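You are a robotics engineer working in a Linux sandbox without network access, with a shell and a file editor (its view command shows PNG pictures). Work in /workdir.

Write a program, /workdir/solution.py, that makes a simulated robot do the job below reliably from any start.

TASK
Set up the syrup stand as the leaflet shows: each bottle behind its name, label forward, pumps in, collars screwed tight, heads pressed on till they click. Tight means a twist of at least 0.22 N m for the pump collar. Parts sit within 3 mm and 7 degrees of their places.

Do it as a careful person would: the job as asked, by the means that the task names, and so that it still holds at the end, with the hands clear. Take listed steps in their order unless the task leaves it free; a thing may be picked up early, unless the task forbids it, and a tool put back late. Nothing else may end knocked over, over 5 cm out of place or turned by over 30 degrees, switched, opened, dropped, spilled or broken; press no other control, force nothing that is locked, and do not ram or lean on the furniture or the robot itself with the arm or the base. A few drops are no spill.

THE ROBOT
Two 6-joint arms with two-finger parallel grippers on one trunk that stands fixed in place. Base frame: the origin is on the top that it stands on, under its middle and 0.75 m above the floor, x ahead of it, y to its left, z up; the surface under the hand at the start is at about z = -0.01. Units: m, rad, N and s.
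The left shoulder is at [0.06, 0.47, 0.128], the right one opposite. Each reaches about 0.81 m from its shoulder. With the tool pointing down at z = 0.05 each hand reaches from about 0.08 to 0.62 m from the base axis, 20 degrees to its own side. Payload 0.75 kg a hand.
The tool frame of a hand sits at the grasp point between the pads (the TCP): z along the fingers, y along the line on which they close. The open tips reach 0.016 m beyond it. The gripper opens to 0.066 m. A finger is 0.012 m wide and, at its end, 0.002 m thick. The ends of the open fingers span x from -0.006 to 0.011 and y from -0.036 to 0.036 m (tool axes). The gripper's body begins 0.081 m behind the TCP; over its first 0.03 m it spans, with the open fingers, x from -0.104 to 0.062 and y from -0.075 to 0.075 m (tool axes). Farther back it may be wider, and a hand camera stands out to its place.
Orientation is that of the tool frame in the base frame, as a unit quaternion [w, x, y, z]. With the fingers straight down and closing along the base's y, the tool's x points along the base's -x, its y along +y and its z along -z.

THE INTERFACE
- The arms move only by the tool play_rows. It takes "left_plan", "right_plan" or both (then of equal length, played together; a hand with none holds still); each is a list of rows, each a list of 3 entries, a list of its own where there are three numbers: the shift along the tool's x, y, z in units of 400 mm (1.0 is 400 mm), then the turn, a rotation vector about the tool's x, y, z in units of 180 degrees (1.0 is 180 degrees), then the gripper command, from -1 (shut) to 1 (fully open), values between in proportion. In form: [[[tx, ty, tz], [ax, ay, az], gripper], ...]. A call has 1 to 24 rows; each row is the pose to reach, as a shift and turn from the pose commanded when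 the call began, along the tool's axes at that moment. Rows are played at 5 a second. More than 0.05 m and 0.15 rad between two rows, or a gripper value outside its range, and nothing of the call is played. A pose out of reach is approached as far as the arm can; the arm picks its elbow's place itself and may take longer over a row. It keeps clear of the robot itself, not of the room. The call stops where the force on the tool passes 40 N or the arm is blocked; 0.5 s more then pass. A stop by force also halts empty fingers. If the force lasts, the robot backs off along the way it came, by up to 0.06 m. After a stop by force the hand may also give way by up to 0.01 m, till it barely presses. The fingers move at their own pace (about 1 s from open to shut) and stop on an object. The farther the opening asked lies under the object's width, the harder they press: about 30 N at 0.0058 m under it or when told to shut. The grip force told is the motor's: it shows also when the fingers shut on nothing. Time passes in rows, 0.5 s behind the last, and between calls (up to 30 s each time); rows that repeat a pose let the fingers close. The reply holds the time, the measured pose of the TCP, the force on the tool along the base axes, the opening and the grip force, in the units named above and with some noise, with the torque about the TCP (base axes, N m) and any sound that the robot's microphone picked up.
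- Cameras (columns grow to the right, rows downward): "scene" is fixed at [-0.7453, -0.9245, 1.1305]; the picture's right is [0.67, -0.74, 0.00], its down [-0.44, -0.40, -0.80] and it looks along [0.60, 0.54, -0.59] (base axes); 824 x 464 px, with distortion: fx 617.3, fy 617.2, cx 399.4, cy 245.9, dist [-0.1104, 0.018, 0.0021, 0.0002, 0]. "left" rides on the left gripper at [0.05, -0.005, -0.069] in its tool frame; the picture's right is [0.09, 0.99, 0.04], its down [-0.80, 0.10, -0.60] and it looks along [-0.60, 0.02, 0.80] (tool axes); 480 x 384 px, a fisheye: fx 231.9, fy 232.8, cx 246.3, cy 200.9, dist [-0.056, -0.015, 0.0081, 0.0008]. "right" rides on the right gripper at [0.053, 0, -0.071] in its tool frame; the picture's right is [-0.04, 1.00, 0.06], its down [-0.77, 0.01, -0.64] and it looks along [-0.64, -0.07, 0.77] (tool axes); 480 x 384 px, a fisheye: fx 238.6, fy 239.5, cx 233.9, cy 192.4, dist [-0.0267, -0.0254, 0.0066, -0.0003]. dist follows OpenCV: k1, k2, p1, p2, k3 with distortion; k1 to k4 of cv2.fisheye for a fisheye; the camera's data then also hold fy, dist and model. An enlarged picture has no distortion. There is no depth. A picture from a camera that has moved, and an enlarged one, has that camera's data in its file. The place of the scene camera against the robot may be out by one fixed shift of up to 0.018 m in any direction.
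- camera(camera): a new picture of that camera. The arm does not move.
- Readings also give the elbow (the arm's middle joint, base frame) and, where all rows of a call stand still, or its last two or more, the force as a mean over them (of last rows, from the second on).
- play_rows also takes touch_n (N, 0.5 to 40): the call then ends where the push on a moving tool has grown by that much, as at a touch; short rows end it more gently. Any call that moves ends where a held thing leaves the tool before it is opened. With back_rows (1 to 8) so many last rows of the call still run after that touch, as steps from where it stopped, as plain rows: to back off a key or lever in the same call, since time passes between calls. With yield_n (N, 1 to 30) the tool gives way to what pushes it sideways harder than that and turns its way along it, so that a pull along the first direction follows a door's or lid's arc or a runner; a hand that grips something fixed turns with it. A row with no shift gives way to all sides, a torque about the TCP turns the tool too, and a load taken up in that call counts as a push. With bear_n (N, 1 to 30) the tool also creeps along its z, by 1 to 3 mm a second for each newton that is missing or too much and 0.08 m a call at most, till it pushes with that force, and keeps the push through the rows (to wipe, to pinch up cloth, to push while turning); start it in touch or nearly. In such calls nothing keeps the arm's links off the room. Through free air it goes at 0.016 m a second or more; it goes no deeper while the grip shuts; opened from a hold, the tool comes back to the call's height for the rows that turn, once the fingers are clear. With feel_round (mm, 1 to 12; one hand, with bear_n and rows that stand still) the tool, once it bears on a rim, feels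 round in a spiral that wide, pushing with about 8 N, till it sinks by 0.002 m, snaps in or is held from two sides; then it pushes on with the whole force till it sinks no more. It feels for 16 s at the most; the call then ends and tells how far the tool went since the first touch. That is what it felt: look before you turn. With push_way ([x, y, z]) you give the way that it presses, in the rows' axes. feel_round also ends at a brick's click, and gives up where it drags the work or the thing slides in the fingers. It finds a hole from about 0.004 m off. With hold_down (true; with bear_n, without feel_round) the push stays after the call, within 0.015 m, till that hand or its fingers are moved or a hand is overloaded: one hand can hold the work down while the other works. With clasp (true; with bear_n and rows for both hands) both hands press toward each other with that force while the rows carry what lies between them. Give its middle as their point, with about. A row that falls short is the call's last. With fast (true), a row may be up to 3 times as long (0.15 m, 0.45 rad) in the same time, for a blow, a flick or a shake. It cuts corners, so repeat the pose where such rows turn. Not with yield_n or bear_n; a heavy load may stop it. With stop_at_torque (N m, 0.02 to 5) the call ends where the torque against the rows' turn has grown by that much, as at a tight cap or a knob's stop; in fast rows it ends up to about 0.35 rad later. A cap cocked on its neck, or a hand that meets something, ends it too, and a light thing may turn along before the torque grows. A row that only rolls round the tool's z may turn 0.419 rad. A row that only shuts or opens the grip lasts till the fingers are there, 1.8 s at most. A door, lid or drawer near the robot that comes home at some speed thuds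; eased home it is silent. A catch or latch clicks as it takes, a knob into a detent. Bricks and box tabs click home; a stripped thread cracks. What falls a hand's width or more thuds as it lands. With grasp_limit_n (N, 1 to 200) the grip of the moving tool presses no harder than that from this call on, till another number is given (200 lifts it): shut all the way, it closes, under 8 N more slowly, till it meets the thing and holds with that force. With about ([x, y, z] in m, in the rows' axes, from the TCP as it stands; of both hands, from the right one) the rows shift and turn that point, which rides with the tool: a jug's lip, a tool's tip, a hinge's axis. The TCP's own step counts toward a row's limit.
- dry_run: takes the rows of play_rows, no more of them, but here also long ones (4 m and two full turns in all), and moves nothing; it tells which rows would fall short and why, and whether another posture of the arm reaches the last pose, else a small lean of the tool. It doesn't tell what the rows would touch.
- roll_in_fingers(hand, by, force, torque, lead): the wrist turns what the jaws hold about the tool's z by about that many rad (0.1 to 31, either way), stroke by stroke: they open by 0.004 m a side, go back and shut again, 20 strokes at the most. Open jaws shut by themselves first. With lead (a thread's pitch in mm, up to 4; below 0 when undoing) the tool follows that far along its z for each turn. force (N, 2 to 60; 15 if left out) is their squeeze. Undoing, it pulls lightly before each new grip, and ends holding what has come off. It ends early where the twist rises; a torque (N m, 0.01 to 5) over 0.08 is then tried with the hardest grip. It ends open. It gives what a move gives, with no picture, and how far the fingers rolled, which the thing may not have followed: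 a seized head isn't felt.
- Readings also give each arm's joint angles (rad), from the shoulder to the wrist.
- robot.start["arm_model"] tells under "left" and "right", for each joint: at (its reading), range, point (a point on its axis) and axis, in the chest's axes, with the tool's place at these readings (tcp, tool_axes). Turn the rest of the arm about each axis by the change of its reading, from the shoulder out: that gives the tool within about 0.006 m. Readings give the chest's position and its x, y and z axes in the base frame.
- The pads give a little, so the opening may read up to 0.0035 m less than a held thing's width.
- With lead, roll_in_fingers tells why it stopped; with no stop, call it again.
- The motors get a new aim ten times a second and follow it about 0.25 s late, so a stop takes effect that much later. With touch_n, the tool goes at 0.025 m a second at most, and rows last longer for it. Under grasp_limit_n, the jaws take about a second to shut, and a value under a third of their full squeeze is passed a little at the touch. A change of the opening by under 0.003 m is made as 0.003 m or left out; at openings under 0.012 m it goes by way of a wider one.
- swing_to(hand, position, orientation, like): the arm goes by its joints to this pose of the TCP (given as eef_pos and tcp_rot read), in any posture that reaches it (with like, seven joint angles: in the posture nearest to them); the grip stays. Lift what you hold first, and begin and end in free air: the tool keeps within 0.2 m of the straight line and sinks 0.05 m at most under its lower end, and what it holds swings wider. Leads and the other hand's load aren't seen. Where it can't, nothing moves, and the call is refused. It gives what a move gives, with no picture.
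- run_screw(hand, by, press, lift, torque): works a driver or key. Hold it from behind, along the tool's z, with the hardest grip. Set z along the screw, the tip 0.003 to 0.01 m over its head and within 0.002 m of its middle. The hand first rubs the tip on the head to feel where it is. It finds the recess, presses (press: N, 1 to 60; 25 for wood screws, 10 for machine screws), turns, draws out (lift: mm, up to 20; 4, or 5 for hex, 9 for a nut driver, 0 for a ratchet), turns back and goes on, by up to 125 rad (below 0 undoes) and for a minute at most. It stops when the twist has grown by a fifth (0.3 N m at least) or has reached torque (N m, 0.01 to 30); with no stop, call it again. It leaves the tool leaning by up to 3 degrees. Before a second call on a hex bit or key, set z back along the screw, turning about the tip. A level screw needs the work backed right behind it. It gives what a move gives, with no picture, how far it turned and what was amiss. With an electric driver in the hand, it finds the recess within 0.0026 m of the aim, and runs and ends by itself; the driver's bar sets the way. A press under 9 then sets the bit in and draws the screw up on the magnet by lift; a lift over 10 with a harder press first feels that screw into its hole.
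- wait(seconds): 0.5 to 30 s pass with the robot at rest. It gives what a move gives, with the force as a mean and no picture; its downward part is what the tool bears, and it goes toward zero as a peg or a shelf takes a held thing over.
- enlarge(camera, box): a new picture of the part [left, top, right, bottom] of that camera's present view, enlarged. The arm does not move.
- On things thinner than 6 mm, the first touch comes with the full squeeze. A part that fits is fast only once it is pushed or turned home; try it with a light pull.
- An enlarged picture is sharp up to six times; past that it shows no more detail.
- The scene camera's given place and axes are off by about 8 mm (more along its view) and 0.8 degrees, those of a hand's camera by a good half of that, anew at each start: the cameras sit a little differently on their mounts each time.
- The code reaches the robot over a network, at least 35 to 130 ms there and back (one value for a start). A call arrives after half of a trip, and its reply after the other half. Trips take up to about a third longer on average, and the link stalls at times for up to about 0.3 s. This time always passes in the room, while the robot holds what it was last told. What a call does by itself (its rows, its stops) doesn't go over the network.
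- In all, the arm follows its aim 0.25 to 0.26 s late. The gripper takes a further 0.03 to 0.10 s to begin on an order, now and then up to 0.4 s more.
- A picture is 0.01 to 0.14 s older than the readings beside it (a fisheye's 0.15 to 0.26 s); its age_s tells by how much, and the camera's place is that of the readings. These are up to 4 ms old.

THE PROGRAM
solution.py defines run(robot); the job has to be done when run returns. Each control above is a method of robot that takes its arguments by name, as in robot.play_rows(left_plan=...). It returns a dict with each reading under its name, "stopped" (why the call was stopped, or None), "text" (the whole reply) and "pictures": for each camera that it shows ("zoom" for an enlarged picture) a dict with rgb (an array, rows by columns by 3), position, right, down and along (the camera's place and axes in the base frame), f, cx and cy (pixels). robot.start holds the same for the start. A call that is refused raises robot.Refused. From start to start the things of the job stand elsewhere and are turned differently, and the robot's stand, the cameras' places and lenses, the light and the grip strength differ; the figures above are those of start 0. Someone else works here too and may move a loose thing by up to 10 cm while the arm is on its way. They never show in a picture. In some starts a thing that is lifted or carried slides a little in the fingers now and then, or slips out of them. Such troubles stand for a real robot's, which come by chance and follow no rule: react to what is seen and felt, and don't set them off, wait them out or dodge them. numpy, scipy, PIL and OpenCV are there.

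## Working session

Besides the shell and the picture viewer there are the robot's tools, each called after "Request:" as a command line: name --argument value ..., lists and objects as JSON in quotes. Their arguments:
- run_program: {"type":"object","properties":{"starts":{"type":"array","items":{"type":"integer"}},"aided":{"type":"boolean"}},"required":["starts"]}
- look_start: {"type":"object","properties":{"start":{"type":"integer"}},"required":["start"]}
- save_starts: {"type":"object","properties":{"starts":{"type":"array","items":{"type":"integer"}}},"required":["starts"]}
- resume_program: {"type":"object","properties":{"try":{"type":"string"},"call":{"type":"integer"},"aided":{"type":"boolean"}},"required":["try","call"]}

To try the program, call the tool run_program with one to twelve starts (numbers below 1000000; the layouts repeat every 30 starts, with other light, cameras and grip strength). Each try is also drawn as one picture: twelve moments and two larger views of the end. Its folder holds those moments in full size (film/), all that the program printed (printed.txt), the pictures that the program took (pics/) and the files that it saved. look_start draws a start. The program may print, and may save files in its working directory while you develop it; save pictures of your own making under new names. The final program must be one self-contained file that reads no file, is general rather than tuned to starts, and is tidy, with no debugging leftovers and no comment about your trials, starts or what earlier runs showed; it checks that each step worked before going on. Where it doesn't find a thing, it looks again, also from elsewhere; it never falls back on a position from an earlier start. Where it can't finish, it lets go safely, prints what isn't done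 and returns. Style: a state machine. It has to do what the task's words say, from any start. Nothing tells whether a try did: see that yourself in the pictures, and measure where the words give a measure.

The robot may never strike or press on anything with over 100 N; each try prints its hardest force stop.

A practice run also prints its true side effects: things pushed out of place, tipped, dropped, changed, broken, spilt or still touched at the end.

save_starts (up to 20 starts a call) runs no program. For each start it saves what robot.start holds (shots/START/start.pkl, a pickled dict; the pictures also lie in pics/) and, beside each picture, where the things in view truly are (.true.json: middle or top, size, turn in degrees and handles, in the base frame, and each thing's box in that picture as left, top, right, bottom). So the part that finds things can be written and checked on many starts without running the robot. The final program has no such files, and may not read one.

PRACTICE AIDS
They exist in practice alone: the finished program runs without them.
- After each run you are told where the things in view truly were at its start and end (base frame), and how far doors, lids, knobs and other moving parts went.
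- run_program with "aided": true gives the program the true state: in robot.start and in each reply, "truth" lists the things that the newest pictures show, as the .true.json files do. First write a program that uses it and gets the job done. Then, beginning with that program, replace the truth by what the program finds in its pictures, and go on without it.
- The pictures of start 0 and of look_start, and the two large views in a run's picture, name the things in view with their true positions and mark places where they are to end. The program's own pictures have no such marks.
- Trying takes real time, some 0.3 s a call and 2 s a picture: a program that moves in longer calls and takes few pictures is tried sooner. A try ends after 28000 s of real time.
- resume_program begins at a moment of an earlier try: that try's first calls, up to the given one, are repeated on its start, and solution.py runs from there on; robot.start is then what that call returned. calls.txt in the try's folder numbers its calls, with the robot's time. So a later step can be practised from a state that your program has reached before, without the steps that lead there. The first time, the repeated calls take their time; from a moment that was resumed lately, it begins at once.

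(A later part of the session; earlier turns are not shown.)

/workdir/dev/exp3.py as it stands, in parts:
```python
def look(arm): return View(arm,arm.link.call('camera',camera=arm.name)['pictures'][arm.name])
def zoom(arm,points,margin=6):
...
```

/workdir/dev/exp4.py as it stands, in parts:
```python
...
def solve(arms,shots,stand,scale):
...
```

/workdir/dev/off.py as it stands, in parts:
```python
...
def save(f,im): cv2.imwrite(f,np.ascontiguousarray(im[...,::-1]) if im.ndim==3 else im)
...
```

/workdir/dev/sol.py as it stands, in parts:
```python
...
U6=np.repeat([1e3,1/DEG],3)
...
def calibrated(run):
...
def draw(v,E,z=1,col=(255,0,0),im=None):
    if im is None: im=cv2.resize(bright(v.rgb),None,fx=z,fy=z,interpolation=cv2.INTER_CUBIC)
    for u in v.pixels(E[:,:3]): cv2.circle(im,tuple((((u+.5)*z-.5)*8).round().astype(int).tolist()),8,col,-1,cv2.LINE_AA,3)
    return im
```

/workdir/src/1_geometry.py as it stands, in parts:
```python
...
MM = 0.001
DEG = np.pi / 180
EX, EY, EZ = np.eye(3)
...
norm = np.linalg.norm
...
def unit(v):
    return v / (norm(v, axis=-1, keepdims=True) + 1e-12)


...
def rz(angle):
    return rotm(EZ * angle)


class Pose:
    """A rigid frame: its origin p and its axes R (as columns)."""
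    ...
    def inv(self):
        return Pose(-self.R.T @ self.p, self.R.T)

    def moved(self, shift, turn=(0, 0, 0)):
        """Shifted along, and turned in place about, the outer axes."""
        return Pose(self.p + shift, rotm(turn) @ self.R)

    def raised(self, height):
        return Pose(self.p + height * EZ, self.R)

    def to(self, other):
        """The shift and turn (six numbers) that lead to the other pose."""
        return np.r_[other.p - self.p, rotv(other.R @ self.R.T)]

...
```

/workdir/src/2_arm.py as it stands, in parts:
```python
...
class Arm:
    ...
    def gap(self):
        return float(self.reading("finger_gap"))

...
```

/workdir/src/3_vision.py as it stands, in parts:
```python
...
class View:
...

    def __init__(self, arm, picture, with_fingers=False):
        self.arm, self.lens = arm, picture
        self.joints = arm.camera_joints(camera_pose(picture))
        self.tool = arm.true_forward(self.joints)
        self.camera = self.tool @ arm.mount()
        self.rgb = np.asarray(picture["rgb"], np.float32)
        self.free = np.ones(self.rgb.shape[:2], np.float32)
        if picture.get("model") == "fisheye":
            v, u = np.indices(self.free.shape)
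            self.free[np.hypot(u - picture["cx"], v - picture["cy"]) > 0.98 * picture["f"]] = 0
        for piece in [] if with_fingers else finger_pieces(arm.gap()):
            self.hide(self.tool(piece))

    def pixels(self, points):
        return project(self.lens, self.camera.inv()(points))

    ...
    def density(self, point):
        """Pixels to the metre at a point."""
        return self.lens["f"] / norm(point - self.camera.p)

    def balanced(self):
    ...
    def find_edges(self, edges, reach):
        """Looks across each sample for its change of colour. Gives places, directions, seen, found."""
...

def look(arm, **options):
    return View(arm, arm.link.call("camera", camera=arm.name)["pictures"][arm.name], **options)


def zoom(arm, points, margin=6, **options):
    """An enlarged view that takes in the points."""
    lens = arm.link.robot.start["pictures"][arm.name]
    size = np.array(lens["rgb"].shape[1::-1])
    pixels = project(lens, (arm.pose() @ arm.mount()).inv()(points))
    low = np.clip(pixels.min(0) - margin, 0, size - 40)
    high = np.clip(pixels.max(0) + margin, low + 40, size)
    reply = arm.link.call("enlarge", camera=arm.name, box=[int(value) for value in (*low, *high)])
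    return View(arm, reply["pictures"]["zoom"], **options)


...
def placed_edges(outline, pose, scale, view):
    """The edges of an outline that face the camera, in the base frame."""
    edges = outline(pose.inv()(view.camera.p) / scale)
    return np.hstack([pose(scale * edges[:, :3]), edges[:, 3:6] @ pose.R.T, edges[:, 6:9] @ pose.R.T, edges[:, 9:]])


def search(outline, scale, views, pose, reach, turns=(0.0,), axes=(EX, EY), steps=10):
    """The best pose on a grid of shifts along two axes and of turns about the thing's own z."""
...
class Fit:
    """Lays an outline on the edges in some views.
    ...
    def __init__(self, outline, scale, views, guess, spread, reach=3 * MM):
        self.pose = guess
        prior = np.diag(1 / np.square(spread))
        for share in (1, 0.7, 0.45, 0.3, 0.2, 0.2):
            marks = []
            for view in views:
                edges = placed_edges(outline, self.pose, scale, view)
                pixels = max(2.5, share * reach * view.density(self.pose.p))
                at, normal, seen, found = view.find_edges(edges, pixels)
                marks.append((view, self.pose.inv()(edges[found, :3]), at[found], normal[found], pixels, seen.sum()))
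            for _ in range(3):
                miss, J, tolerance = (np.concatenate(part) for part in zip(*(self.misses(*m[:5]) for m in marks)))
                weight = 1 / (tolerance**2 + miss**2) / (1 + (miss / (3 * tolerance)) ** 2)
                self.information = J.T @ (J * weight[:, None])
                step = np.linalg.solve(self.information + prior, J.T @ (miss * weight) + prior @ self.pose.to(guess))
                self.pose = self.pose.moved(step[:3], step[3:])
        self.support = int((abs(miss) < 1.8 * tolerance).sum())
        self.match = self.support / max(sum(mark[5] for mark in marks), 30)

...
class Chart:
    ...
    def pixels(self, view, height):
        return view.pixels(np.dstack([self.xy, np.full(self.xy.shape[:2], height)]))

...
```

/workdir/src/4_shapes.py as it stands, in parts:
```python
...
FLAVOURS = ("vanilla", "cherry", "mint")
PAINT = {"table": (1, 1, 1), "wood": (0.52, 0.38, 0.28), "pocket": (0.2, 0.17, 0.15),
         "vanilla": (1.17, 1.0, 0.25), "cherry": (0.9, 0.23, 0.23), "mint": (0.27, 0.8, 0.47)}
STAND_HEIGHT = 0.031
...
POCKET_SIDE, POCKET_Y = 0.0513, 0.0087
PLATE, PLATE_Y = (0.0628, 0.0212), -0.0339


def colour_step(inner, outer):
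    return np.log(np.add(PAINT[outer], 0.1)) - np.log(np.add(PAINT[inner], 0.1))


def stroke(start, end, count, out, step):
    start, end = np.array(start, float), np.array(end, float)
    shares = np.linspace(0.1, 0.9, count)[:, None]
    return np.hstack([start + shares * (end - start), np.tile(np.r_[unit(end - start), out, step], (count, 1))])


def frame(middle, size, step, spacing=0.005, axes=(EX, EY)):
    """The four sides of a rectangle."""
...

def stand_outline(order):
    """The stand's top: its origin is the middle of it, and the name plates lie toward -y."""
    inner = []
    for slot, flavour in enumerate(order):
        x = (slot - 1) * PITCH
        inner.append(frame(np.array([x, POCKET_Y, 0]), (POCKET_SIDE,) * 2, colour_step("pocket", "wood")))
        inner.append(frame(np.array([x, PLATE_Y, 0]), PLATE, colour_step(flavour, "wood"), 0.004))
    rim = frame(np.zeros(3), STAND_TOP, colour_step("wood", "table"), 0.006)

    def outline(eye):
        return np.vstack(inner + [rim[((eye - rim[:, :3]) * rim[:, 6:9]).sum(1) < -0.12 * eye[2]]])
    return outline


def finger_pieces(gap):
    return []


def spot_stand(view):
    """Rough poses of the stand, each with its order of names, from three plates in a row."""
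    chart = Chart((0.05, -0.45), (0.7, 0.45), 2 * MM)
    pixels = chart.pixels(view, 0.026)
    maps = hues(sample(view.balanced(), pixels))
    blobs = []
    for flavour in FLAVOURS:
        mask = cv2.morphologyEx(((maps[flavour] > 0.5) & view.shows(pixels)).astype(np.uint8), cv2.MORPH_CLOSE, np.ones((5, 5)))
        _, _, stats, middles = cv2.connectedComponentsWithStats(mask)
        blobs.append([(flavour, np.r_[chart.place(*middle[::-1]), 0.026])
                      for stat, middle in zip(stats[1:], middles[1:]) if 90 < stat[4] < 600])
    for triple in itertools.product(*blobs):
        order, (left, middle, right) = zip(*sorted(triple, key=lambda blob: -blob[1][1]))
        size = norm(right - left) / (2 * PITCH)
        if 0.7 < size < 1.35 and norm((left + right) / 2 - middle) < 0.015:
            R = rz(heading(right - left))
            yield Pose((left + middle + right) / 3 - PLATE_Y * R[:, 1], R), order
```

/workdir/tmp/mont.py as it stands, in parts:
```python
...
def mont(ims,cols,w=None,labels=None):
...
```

View /workdir/tmp/a.png

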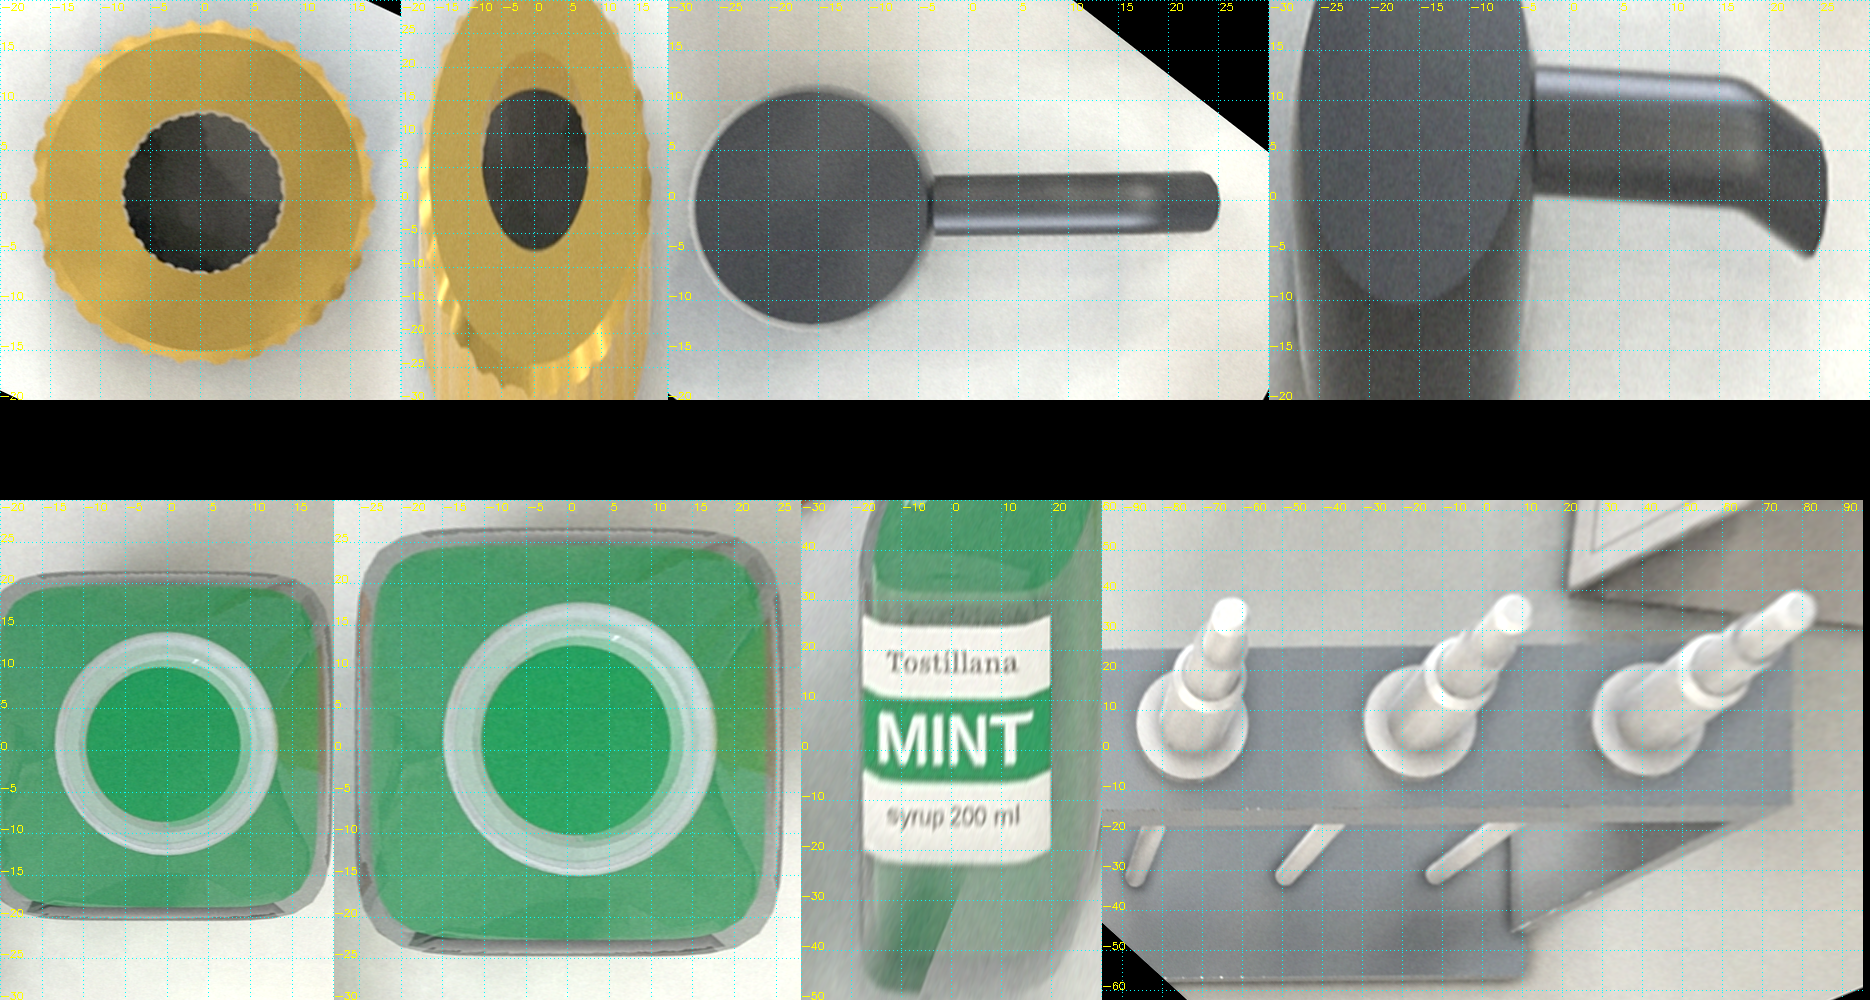

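```bash
cd /workdir && python3 - <<'E'
s=open('src/3_vision.py').read()
s=s.replace('[] if with_fingers else finger_pieces','finger_pieces').replace(', with_fingers=False','').replace('def look(arm, **options)','def look(arm)').replace(', margin=6, **options',', margin=6').replace(', **options)',')')
s=s.replace('''        return self.lens["f"] / norm(point - self.camera.p)
''','''        return norm(self.pixels(point + MM * self.camera.R[:, 0]) - self.pixels(point)) / MM
''')
open('src/3_vision.py','w').write(s)
s=open('src/4_shapes.py').read()
spot=s[s.index('def spot_stand'):]
s=s[:s.index('def finger_pieces')]
s=s.replace('''PAINT = {"table": (1, 1, 1), "wood": (0.52, 0.38, 0.28), "pocket": (0.2, 0.17, 0.15),
''','''PAINT = {"table": (1, 1, 1), "wood": (0.52, 0.38, 0.28), "pocket": (0.2, 0.17, 0.15), "gold": (0.9, 0.7, 0.3),
''').replace('''PLATE, PLATE_Y = (0.0628, 0.0212), -0.0339
''','''PLATE, PLATE_Y = (0.0628, 0.0212), -0.0339
BOTTLE_HEIGHT, BOTTLE_HALF = 0.116, 0.0248
SYRUP_TOP, SYRUP_HALF, SYRUP_CORNER = 0.080, 0.0229, 0.008
NECK_FOOT, NECK_RADIUS, MOUTH_RADIUS = 0.1015, 0.0134, 0.0097
PUMP_HEIGHT, PUMP_SEAT = 0.1448, 0.103
PUMP_PROFILE = np.array([(3.4, 0), (3.4, 60.7), (9.15, 70.6), (9.15, 103), (12.75, 103), (12.75, 105), (7.57, 105),
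                         (7.57, 124.6), (5.15, 124.6), (5.15, 134.9), (3.6, 134.9), (3.6, 143.8), (2.6, 144.8)]) * MM
HOLDER_HEIGHT, HOLDER_TOP, HOLDER_PITCH = 0.114, (0.169, 0.0376), 0.0526
COLLAR_HEIGHT, COLLAR_RADIUS, COLLAR_HOLE = 0.0163, 0.0169, 0.008
HEAD_HEIGHT, HEAD_RADIUS = 0.0205, 0.0122
SPOUT, SPOUT_RADIUS = np.array([(0, -12, 17.3), (0, -34, 16), (0, -39.3, 11.3)]) * MM, 0.003
ANY_STEP = np.zeros(3)
''').replace('''def stroke(start''','''def hue_step(inner):
    """The step from a colour to a grey of the same brightness."""
    step = colour_step(inner, "table")
    return step - step.mean()


def stroke(start''').replace('''def stand_outline(order)''','''def ring(radius, height, step, count=32):
    angles = np.arange(count) * 2 * np.pi / count
    out = np.stack([np.cos(angles), np.sin(angles), 0 * angles], 1)
    return np.hstack([radius * out + height * EZ, np.cross(EZ, out), out, np.tile(step, (count, 1))])


def facing(edges, eye):
    """How squarely the way out of each sample points at the eye."""
    return (unit(eye - edges[:, :3]) * edges[:, 6:9]).sum(1)


def flanks(start, end, radius, eye, step, spacing=0.003):
    """The two sides of a round rod as the eye sees them."""
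    axis = unit(end - start)
    to_eye = eye - start - (eye - start) @ axis * axis
    if norm(to_eye) < 2 * radius:
        return np.zeros((0, 12))
    near = radius / norm(to_eye)
    outs = [near * unit(to_eye) + sign * np.sqrt(1 - near**2) * np.cross(axis, unit(to_eye)) for sign in (-1, 1)]
    count = 2 + int(norm(end - start) * norm(to_eye) / norm(eye - start) / spacing)
    return np.vstack([stroke(start + radius * out, end + radius * out, count, out, step) for out in outs])


def drum(radius, low, high, eye, step):
    """The silhouette of an upright cylinder from above."""
    top, foot = ring(radius, high, step, 48), ring(radius, low, step, 48)
    return np.vstack([top[facing(top, eye) < 0], foot[facing(foot, eye) > 0], flanks(low * EZ, high * EZ, radius, eye, step)])


def covered(points, eye, profile, way=1):
    """Whether a turned body lies before the points as the eye sees them, or with way -1 behind them."""
    rays = points[:, None] + way * np.geomspace(0.8 * MM, 0.13, 70)[:, None] * unit(eye - points)[:, None]
    radii = np.interp(rays[..., 2], profile[:, 1], profile[:, 0], left=0, right=0)
    return (norm(rays[..., :2], axis=2) < radii - 0.1 * MM).any(1)


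def stand_outline(order)''').replace('''rim[((eye - rim[:, :3]) * rim[:, 6:9]).sum(1) < -0.12 * eye[2]]''','''rim[facing(rim, eye) < -0.1]''')
s+='''def bottle_outline(flavour, foot=0.01):
    """The syrup in a bottle, and the neck against it. Origin: the middle of the foot; the label faces -y."""
    step, flat = hue_step(flavour), SYRUP_HALF - SYRUP_CORNER
    bends = ring(SYRUP_CORNER, SYRUP_TOP, step, 24)[1::2]
    bends[:, :2] += flat * np.sign(bends[:, :2])
    sides = frame(SYRUP_TOP * EZ, (2 * flat,) * 2, step, 0.0025)
    sides[:, :3] += SYRUP_CORNER * sides[:, 6:9]
    surface = np.vstack([bends, sides])
    neck = np.array([(NECK_RADIUS + MM, NECK_FOOT), (NECK_RADIUS + MM, BOTTLE_HEIGHT)])

    def outline(eye):
        posts = np.vstack([flanks(np.r_[xy, foot], np.r_[xy, SYRUP_TOP], SYRUP_CORNER, eye, step)
                           for xy in itertools.product((-flat, flat), repeat=2)])
        labelled = (posts[:, 1] < 0) & (posts[:, 2] > 0.03)
        posts = posts[(posts[:, :2] * posts[:, 6:8] > 0).all(1) & ~labelled]
        body = np.vstack([surface[facing(surface, eye) < 0.12], posts])
        lip, throat = ring(MOUTH_RADIUS, BOTTLE_HEIGHT, step), ring(MOUTH_RADIUS, NECK_FOOT, step)
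        mouth = np.vstack([lip[norm(sighted(lip, eye, NECK_FOOT), axis=1) < MOUTH_RADIUS],
                           throat[norm(sighted(throat, eye, BOTTLE_HEIGHT), axis=1) < MOUTH_RADIUS],
                           drum(NECK_RADIUS, NECK_FOOT + MM, BOTTLE_HEIGHT - 3 * MM, eye, -step)])
        on_syrup = norm(sighted(mouth, eye, SYRUP_TOP), 4, axis=1) < SYRUP_HALF - 1.5 * MM
        return np.vstack([body[~covered(body[:, :3], eye, neck)], mouth[on_syrup]])
    return outline


def sighted(edges, eye, height):
    """Where the lines of sight through the samples pass a height."""
    rays = edges[:, :3] - eye
    return eye[:2] + rays[:, :2] * (height - eye[2]) / rays[:, 2:]


def pump_outline(eye, lowest=0.0):
    """A pump from some height up. Origin: the end of its tube."""
    parts = [ring(radius, height, ANY_STEP, int(8 + 2.2 * radius / MM)) for radius, height in PUMP_PROFILE[[0, 5, 7, 9, 11]]]
    parts[-1] = parts[-1][facing(parts[-1], eye) < 0]
    parts += [flanks(low[1] * EZ, high[1] * EZ, low[0], eye, ANY_STEP, 0.002)
              for low, high in zip(PUMP_PROFILE, PUMP_PROFILE[1:]) if low[0] == high[0]]
    edges = np.vstack(parts)
    return edges[(edges[:, 2] >= lowest) & ~covered(edges[:, :3], eye, PUMP_PROFILE)]


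def seated_pump_outline(eye):
    return pump_outline(eye, PUMP_SEAT)


def collar_outline(eye):
    """Origin: the middle of the collar's open foot."""
    hole = ring(COLLAR_HOLE, COLLAR_HEIGHT, -hue_step("gold"))
    return np.vstack([drum(COLLAR_RADIUS, 0, COLLAR_HEIGHT - MM, eye, hue_step("gold")), hole[facing(hole, eye) > 0]])


def head_outline(eye):
    """Origin: the middle of the head's foot; the spout points along -y."""
    step = np.full(3, 0.6)
    body = drum(HEAD_RADIUS, 0, HEAD_HEIGHT - 0.6 * MM, eye, step)
    spout = np.vstack([flanks(start, end, SPOUT_RADIUS, eye, step, 0.002) for start, end in zip(SPOUT, SPOUT[1:])])
    x, y = sighted(body, eye, SPOUT[0, 2]).T
    profile = np.array([(HEAD_RADIUS + MM, 0), (HEAD_RADIUS + MM, HEAD_HEIGHT)])
    lost = covered(spout[:, :3], eye, profile) | covered(spout[:, :3], eye, profile, -1)
    return np.vstack([body[(y > 0) | (abs(x) > 1.6 * SPOUT_RADIUS)], spout[~lost]])


# Sections through a finger in the tool frame (mm): z, x from and to, y from and to beyond half the gap.
FINGER = np.array([(16, -1.5, 8.5, 0, 2.6), (-25, -17, 18, 4, 20), (-38, -23, 26, 5, 27), (-50, -28, 31, 5, 29),
                   (-62, -20, 20, 5, 29), (-76, -20, 20, 5, 29)]) * MM


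def finger_pieces(gap, rim=0.7 * MM):
    """The corners of convex pieces that cover the fingers."""
    sections = [np.array([(x, y + gap / 2, z + rim) for x in (x0 - rim, x1 + rim) for y in (y0 - rim, y1 + rim)])
                for z, x0, x1, y0, y1 in FINGER]
    return [np.vstack(pair) * [1, side, 1] for pair in zip(sections, sections[1:]) for side in (-1, 1)]


'''
open('src/4_shapes.py','w').write(s)
open('dev/spot.txt','w').write(spot)
E
cat > tmp/m11.py <<'E'
import sys,re; sys.path.insert(0,'dev')
import sol
from sol import *
D=[]
for run in('runs/011_start4','runs/011_start28'):
    L,P,link,A,c=calibrated(run);k=c['scale']
    for p in P:
        m=re.match(r'pic (.*) (\[.*\]) (\S+)',p['note'])
        if not m: continue
        name,cen,yaw=m[1],np.array(eval(m[2])),float(m[3])*DEG;v=p['view']
        if 'bottle' in name: ol=(lambda f:lambda e:sol.bottle_outline(f)(e))(name.split()[0]);g=Pose(cen-[0,0,.0585],rz(yaw))
        elif 'collar' in name: ol=collar_outline;g=Pose(cen-[0,0,.008])
        elif 'head' in name: ol=head_outline;g=Pose(cen-[0,0,.0105],rz(yaw))@Pose([0,.0145,0])
        else: ol=seated_pump_outline;g=Pose(cen+[0,0,.0575-.104])
        g=g.raised(.002)
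        s=search(ol,k,[v],g,.01);f=Fit(ol,k,[v],s,[.01,.01,.004,.01,.01,.1],reach=2*MM)
        D.append((name,ol,k,v,f));print(name[:12],p['n'],round(f.match,2),f.support,g.to(f.pose)*U6)
if __name__=='__main__': save('tmp/a.png',mont([draw(v,placed_edges(ol,f.pose,k,v))*(v.free[...,None]*.5+.5) for n,ol,k,v,f in D[:25]],7,280))
E
time python3 tmp/m11.py
```

```text
vanilla syru 134 0.88 119 [-2.28 -0.01  0.75  0.19  0.09 -0.17]
vanilla syru 137 0.78 53 [-2.73 -0.97 -0.62  0.33 -0.02  0.11]
vanilla syru 141 0.78 62 [-3.21 -0.86  1.66 -0.39  0.48  0.2 ]
cherry syrup 144 0.75 60 [-3.8   2.18  1.83  0.23  0.4   0.3 ]
cherry syrup 147 0.7 57 [-4.92  1.34  1.72 -0.13  1.13  0.83]
mint syrup b 150 0.77 105 [-3.02  0.12  1.38  0.14  0.1  -0.18]
mint syrup b 153 0.69 48 [-3.26  0.01 -0.77  0.78  0.13 -0.36]
mint syrup b 157 0.64 43 [-3.74 -0.02 -0.1  -0.15  0.93  0.38]
pump collar 160 0.44 22 [-1.05 -1.24 -1.15 -0.04  0.04 -0.  ]
pump collar 163 0.72 51 [-1.27 -0.88  0.35  1.73 -1.04 -0.03]
pump collar 166 0.54 27 [-1.02 -0.79 -1.63 -0.05  0.04  0.  ]
pump collar 169 0.71 51 [-1.66  0.1  -0.35  1.72 -1.01 -3.43]
pump collar 194 0.56 31 [-0.98  1.33 -0.41 -0.12 -0.02 -0.  ]
pump collar 197 0.87 62 [-0.2   0.96 -2.07 -1.19  1.77 -0.03]
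pump collar 201 0.76 54 [-0.87  1.7  -1.03 -1.77 -0.82 -1.95]
pump head 204 0.57 43 [-0.11  1.42 -7.47  0.47 -0.65  0.12]
pump head 207 0.69 52 [  8.02   3.09 -15.49   0.26  -0.27   1.27]
pump head 211 0.56 48 [ -0.86   9.73 -14.58   0.85  -0.39   2.17]
pump head 214 0.71 53 [-0.14  1.4  -6.78  0.13 -0.38  0.32]
pump head 217 0.72 54 [  8.77   3.41 -16.37   0.31  -0.17   0.33]
pump head 221 0.47 40 [-0.72  3.37 -4.57  0.61  0.02  1.56]
pump head 225 0.75 49 [-1.23  0.76 -4.75 -0.17  0.39  1.02]
pump holder 229 0.85 80 [ 0.22  2.31  0.94  0.13 -0.25 -0.  ]
pump holder 232 0.87 93 [ 0.75  1.14  1.14 -0.4  -0.96 -2.12]
pump holder 236 0.8 83 [ 0.98  2.76  1.22  0.57 -0.81  0.  ]
vanilla syru 134 0.66 90 [ 0.87 -1.61  0.38  0.36 -0.1  -0.88]
vanilla syru 137 0.66 42 [ 0.61 -1.8  -3.24  0.69 -0.42 -1.57]
cherry syrup 140 0.78 105 [ 3.71 -5.13 -2.1  -0.6  -0.35 -0.94]
cherry syrup 143 0.6 37 [ 3.02 -4.26 -3.35  0.76  0.12 -1.71]
cherry syrup 147 0.64 42 [ 2.56 -4.29 -2.38 -0.14  0.91 -0.66]
mint syrup b 150 0.66 52 [ 0.08 -5.76 -0.03 -0.07  0.2  -0.98]
mint syrup b 153 0.71 52 [ 0.5  -5.56  0.28 -0.1   0.07 -1.22]
pump collar 178 0.59 35 [-1.3  -1.45 -1.8  -0.08  0.53  0.07]
pump collar 181 0.8 57 [-0.95 -0.91 -1.28 -0.54  1.76 -0.26]
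pump collar 185 0.76 54 [-1.3  -1.91 -0.75 -1.87 -0.45  0.02]
pump collar 188 0.62 36 [-0.92 -2.92 -1.26 -0.1   0.02 -0.  ]
pump collar 191 0.78 56 [-0.39 -2.47 -1.65 -0.31  1.87 -0.3 ]
pump collar 195 0.76 54 [-0.71 -2.98 -1.44 -1.79 -0.43  0.1 ]
pump collar 198 0.66 38 [-2.97 -2.07 -0.91 -0.12  0.19 -0.01]
pump collar 201 0.82 59 [-2.41 -1.56 -1.95 -0.26  1.82  0.31]
pump collar 205 0.74 53 [-3.14 -2.38 -1.01 -1.39 -0.67  0.16]
pump head 208 0.69 52 [-3.33 -2.19 -6.98  0.85 -0.4  -0.95]
pump head 211 0.68 52 [  5.17  -2.36 -14.21   0.03  -0.12  -1.11]
pump head 215 0.52 43 [-3.13  1.52 -7.1   0.75 -0.23  0.34]
pump head 218 0.68 53 [ -5.18  -3.72 -14.56  -0.14   0.71  -1.83]
pump head 221 0.71 54 [  2.1   -7.04 -14.49  -0.29  -0.06  -1.72]
pump head 225 0.69 57 [ -1.34   3.22 -14.13   0.55  -0.25  -0.13]
pump head 228 0.69 49 [-6.8  -1.13 -4.    0.32 -0.01 -1.03]
pump head 231 0.75 59 [  2.79  -1.6  -14.84  -0.33  -0.34  -1.76]
pump head 235 0.71 56 [ -3.64   8.26 -14.52   0.44   0.22   0.08]
pump holder 238 0.84 75 [-7.71 -3.25 -1.1   0.24 -0.26  0.05]
pump holder 241 0.81 85 [-6.49 -4.62 -1.59 -0.37 -0.9   0.  ]
pump holder 245 0.89 93 [-6.9  -3.31 -0.75  0.47 -0.66  0.  ]
real	0m5.046s
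user	0m4.049s
sys	0m0.823s
```

View /workdir/tmp/a.png

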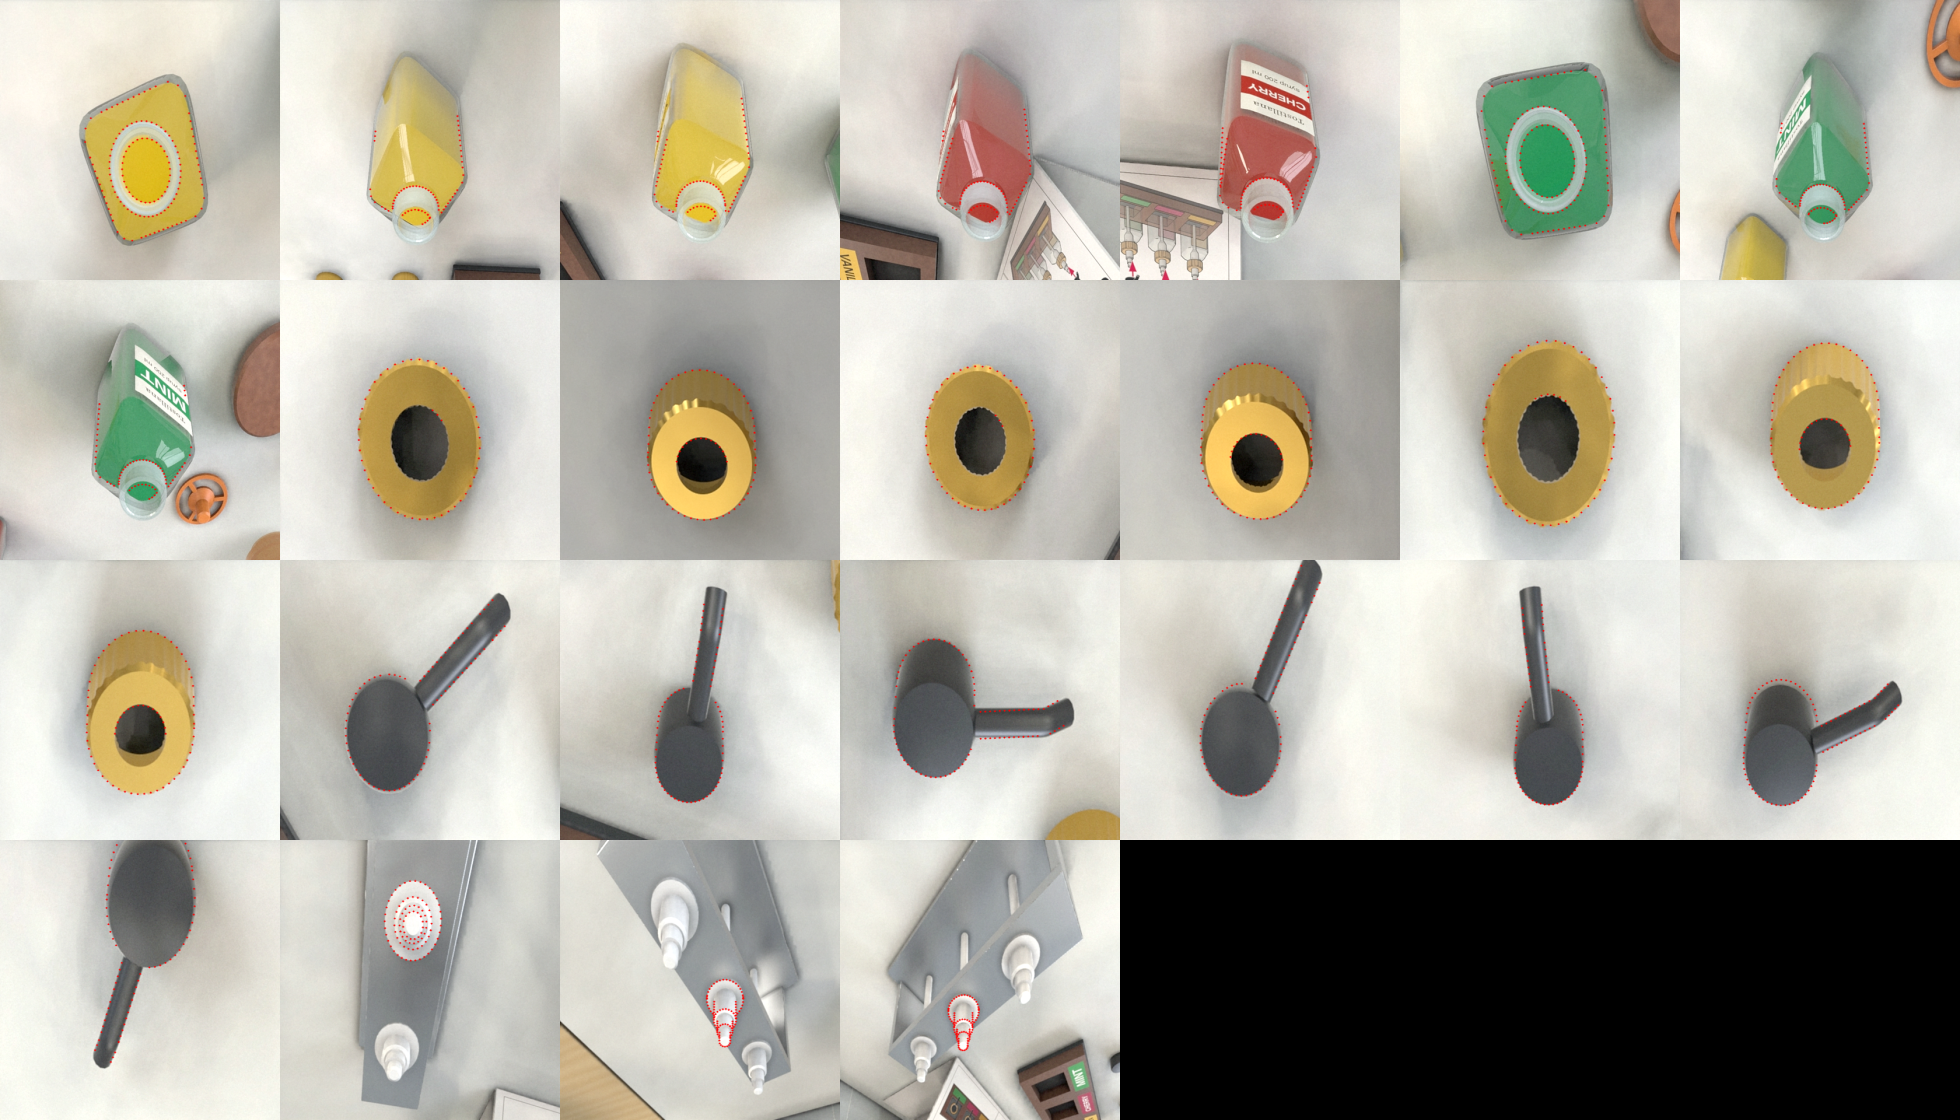

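```bash
cd /workdir && python3 - <<'E'
s=open('src/3_vision.py').read()
s=s.replace("pixels = max(2.5, share * reach * view.density(self.pose.p))","pixels = max(2.5, max(share * reach, 0.55 * MM) * view.density(self.pose.p))")
open('src/3_vision.py','w').write(s)
s=open('src/4_shapes.py').read()
s=s.replace('''def drum(radius, low, high, eye, step):
    """The silhouette of an upright cylinder from above."""
    top, foot = ring(radius, high, step, 48), ring(radius, low, step, 48)
    return np.vstack([top[facing(top, eye) < 0], foot[facing(foot, eye) > 0], flanks(low * EZ, high * EZ, radius, eye, step)])
''','''def drum(profile, eye, step):
    """The silhouette, from above, of a body between two rings."""
    foot, top = (ring(radius, height, step, 48) for radius, height in profile)
    sides = flanks(profile[0, 1] * EZ, profile[1, 1] * EZ, profile[:, 0].mean(), eye, step)
    sides[:, :2] = sides[:, 6:8] * np.interp(sides[:, 2:3], profile[:, 1], profile[:, 0])
    return np.vstack([top[facing(top, eye) < 0], foot[facing(foot, eye) > 0], sides])
''').replace("drum(NECK_RADIUS, NECK_FOOT + MM, BOTTLE_HEIGHT - 3 * MM, eye","drum(NECK_PROFILE, eye").replace("drum(COLLAR_RADIUS, 0, COLLAR_HEIGHT - MM, eye","drum(COLLAR_PROFILE, eye").replace("drum(HEAD_RADIUS, 0, HEAD_HEIGHT - 0.6 * MM, eye","drum(HEAD_PROFILE, eye")
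s=s.replace("PUMP_HEIGHT, PUMP_SEAT","NECK_PROFILE = np.array([(13.4, 102.5), (13.4, 113)]) * MM\nPUMP_HEIGHT, PUMP_SEAT",1).replace("HEAD_HEIGHT, HEAD_RADIUS =","COLLAR_PROFILE = np.array([(16.9, 0), (16.9, 15.3)]) * MM\nHEAD_HEIGHT, HEAD_RADIUS =").replace("SPOUT, SPOUT_RADIUS =","HEAD_PROFILE = np.array([(11.5, 0), (11.6, 20.5)]) * MM\nSPOUT, SPOUT_RADIUS =")
open('src/4_shapes.py','w').write(s)
E
cat > dev/refine.py <<'E'
import sol
from sol import *
def getp(n): return eval(n,vars(sol))
def setp(n,v): exec(f'{n}={float(v)!r}',vars(sol))
def refine(D,names,sig=.5,rounds=4):
    """D: (key, outline, k, view, pose)"""
    keys=sorted({d[0] for d in D});O={q:Pose(np.mean([d[4].p for d in D if d[0]==q],0),rz([d[4].yaw for d in D if d[0]==q][0])) for q in keys}
    n=len(names);x=np.r_[[getp(a)*1e3 for a in names],np.zeros(4*len(keys)+3*len(D))];x0=x.copy()
    def pose(x,i):
        o=x[n+4*keys.index(D[i][0]):][:4];return O[D[i][0]].moved((o[:3]+x[n+4*len(keys)+3*i:][:3])*MM,EZ*o[3]*DEG)
    def res(x,i,M):
        _,ol,k,v,_=D[i];u=v.pixels(placed_edges(ol,pose(x,i),k,v)[:,:3]);at,nm,u0=M[i]
        j=norm(u0[:,None]-u[None],axis=2).argmin(1);return ((at-u[j])*nm).sum(1)/v.density(O[D[i][0]].p)*1e3
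    for rnd in range(rounds):
        M=[]
        for i,(_,ol,k,v,_) in enumerate(D):
            p=pose(x,i) if rnd else D[i][4]
            E=placed_edges(ol,p,k,v);at,nm,seen,f=v.find_edges(E,max(2.5,(1.2 if rnd<2 else .6)*MM*v.density(p.p)));M.append([at[f],nm[f],v.pixels(pose(x,i)(p.inv()(E[f,:3])))])
        for it in range(2):
            H=np.diag(np.r_[np.ones(n)/4,np.ones(4*len(keys))*1e-3,np.ones(3*len(D))/sig**2]);g=H@(x0-x);allr=[]
            for i in range(len(D)):
                r=res(x,i,M);J=np.zeros((len(r),len(x)));allr+=list(r)
                for j in[*range(n),*range(n+4*keys.index(D[i][0]),n+4*keys.index(D[i][0])+4),*range(n+4*len(keys)+3*i,n+4*len(keys)+3*i+3)]:
                    y=x.copy();y[j]+=1e-4
                    if j<n: setp(names[j],y[j]*MM)
                    J[:,j]=np.clip((res(y,i,M)-r)/1e-4,-5,5)
                    if j<n: setp(names[j],x[j]*MM)
                t=[1.,.4,.2,.12][min(rnd,3)];w=1/(t*t+r*r);H+=J.T@(J*w[:,None]);g-=J.T@(w*r)
            x=x+np.linalg.solve(H,g)
            for a,b in zip(names,x): setp(a,b*MM)
    print('med',np.median(np.abs(allr)).round(3),*[f'{a}={b:.2f}±{c:.2f}' for a,b,c in zip(names,x,np.sqrt(np.diag(np.linalg.inv(H))))],sep='\n  ')
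    return [pose(x,i) for i in range(len(D))]
E
sed -i 's/D.append((name,ol,k,v,f));print(\(.*\))$/D.append((name+m[2],ol,k,v,f));__name__=="__main__" and print(\1)/' tmp/m11.py
cat > tmp/m12.py <<'E'
import sys; sys.path[:0]=['dev','tmp']
from m11 import *
from refine import refine
sel=lambda w:[(n,o,k,v,f.pose) for n,o,k,v,f in D if w in n]
ims=[]
for w,names in(('head',['HEAD_PROFILE[0,0]','HEAD_PROFILE[0,1]','HEAD_PROFILE[1,0]','SPOUT_RADIUS','SPOUT[0,2]','SPOUT[1,1]','SPOUT[1,2]','SPOUT[2,2]']),('collar',['COLLAR_PROFILE[0,0]','COLLAR_PROFILE[0,1]','COLLAR_PROFILE[1,0]','COLLAR_PROFILE[1,1]','COLLAR_HOLE']),('bottle',['SYRUP_TOP','SYRUP_HALF','SYRUP_CORNER','NECK_FOOT','MOUTH_RADIUS','NECK_PROFILE[0,0]','NECK_PROFILE[0,1]','NECK_PROFILE[1,0]']),('holder',['PUMP_PROFILE[5,0]','PUMP_PROFILE[7,1]','PUMP_PROFILE[9,1]','PUMP_PROFILE[11,1]'])):
    d=sel(w);ps=refine(d,names,rounds=6);ims+=[draw(v,placed_edges(ol,p,k,v),col=(0,0,255) if w=='bottle' else(255,0,0)) for (n,ol,k,v,_),p in list(zip(d,ps))[:4 if w!='holder' else 0]]
save('tmp/a.png',mont(ims,4,400))
E
time python3 tmp/m12.py
```

```text
med
  0.029
  HEAD_PROFILE[0,0]=11.16±0.02
  HEAD_PROFILE[0,1]=0.78±0.06
  HEAD_PROFILE[1,0]=11.46±0.02
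  SPOUT_RADIUS=3.09±0.01
  SPOUT[0,2]=15.92±0.06
  SPOUT[1,1]=-32.22±0.12
  SPOUT[1,2]=14.95±0.06
  SPOUT[2,2]=9.87±0.08
med
  0.108
  COLLAR_PROFILE[0,0]=17.07±0.03
  COLLAR_PROFILE[0,1]=-0.42±0.07
  COLLAR_PROFILE[1,0]=16.87±0.03
  COLLAR_PROFILE[1,1]=13.98±0.06
  COLLAR_HOLE=8.03±0.02
med
  0.052
  SYRUP_TOP=80.55±0.08
  SYRUP_HALF=23.10±0.04
  SYRUP_CORNER=9.75±0.06
  NECK_FOOT=103.08±0.06
  MOUTH_RADIUS=9.77±0.02
  NECK_PROFILE[0,0]=13.34±0.03
  NECK_PROFILE[0,1]=104.59±0.04
  NECK_PROFILE[1,0]=13.35±0.03
med
  0.113
  PUMP_PROFILE[5,0]=12.68±0.02
  PUMP_PROFILE[7,1]=123.72±0.04
  PUMP_PROFILE[9,1]=134.65±0.06
  PUMP_PROFILE[11,1]=142.59±0.12
real	0m18.297s
user	0m17.471s
sys	0m0.649s
```

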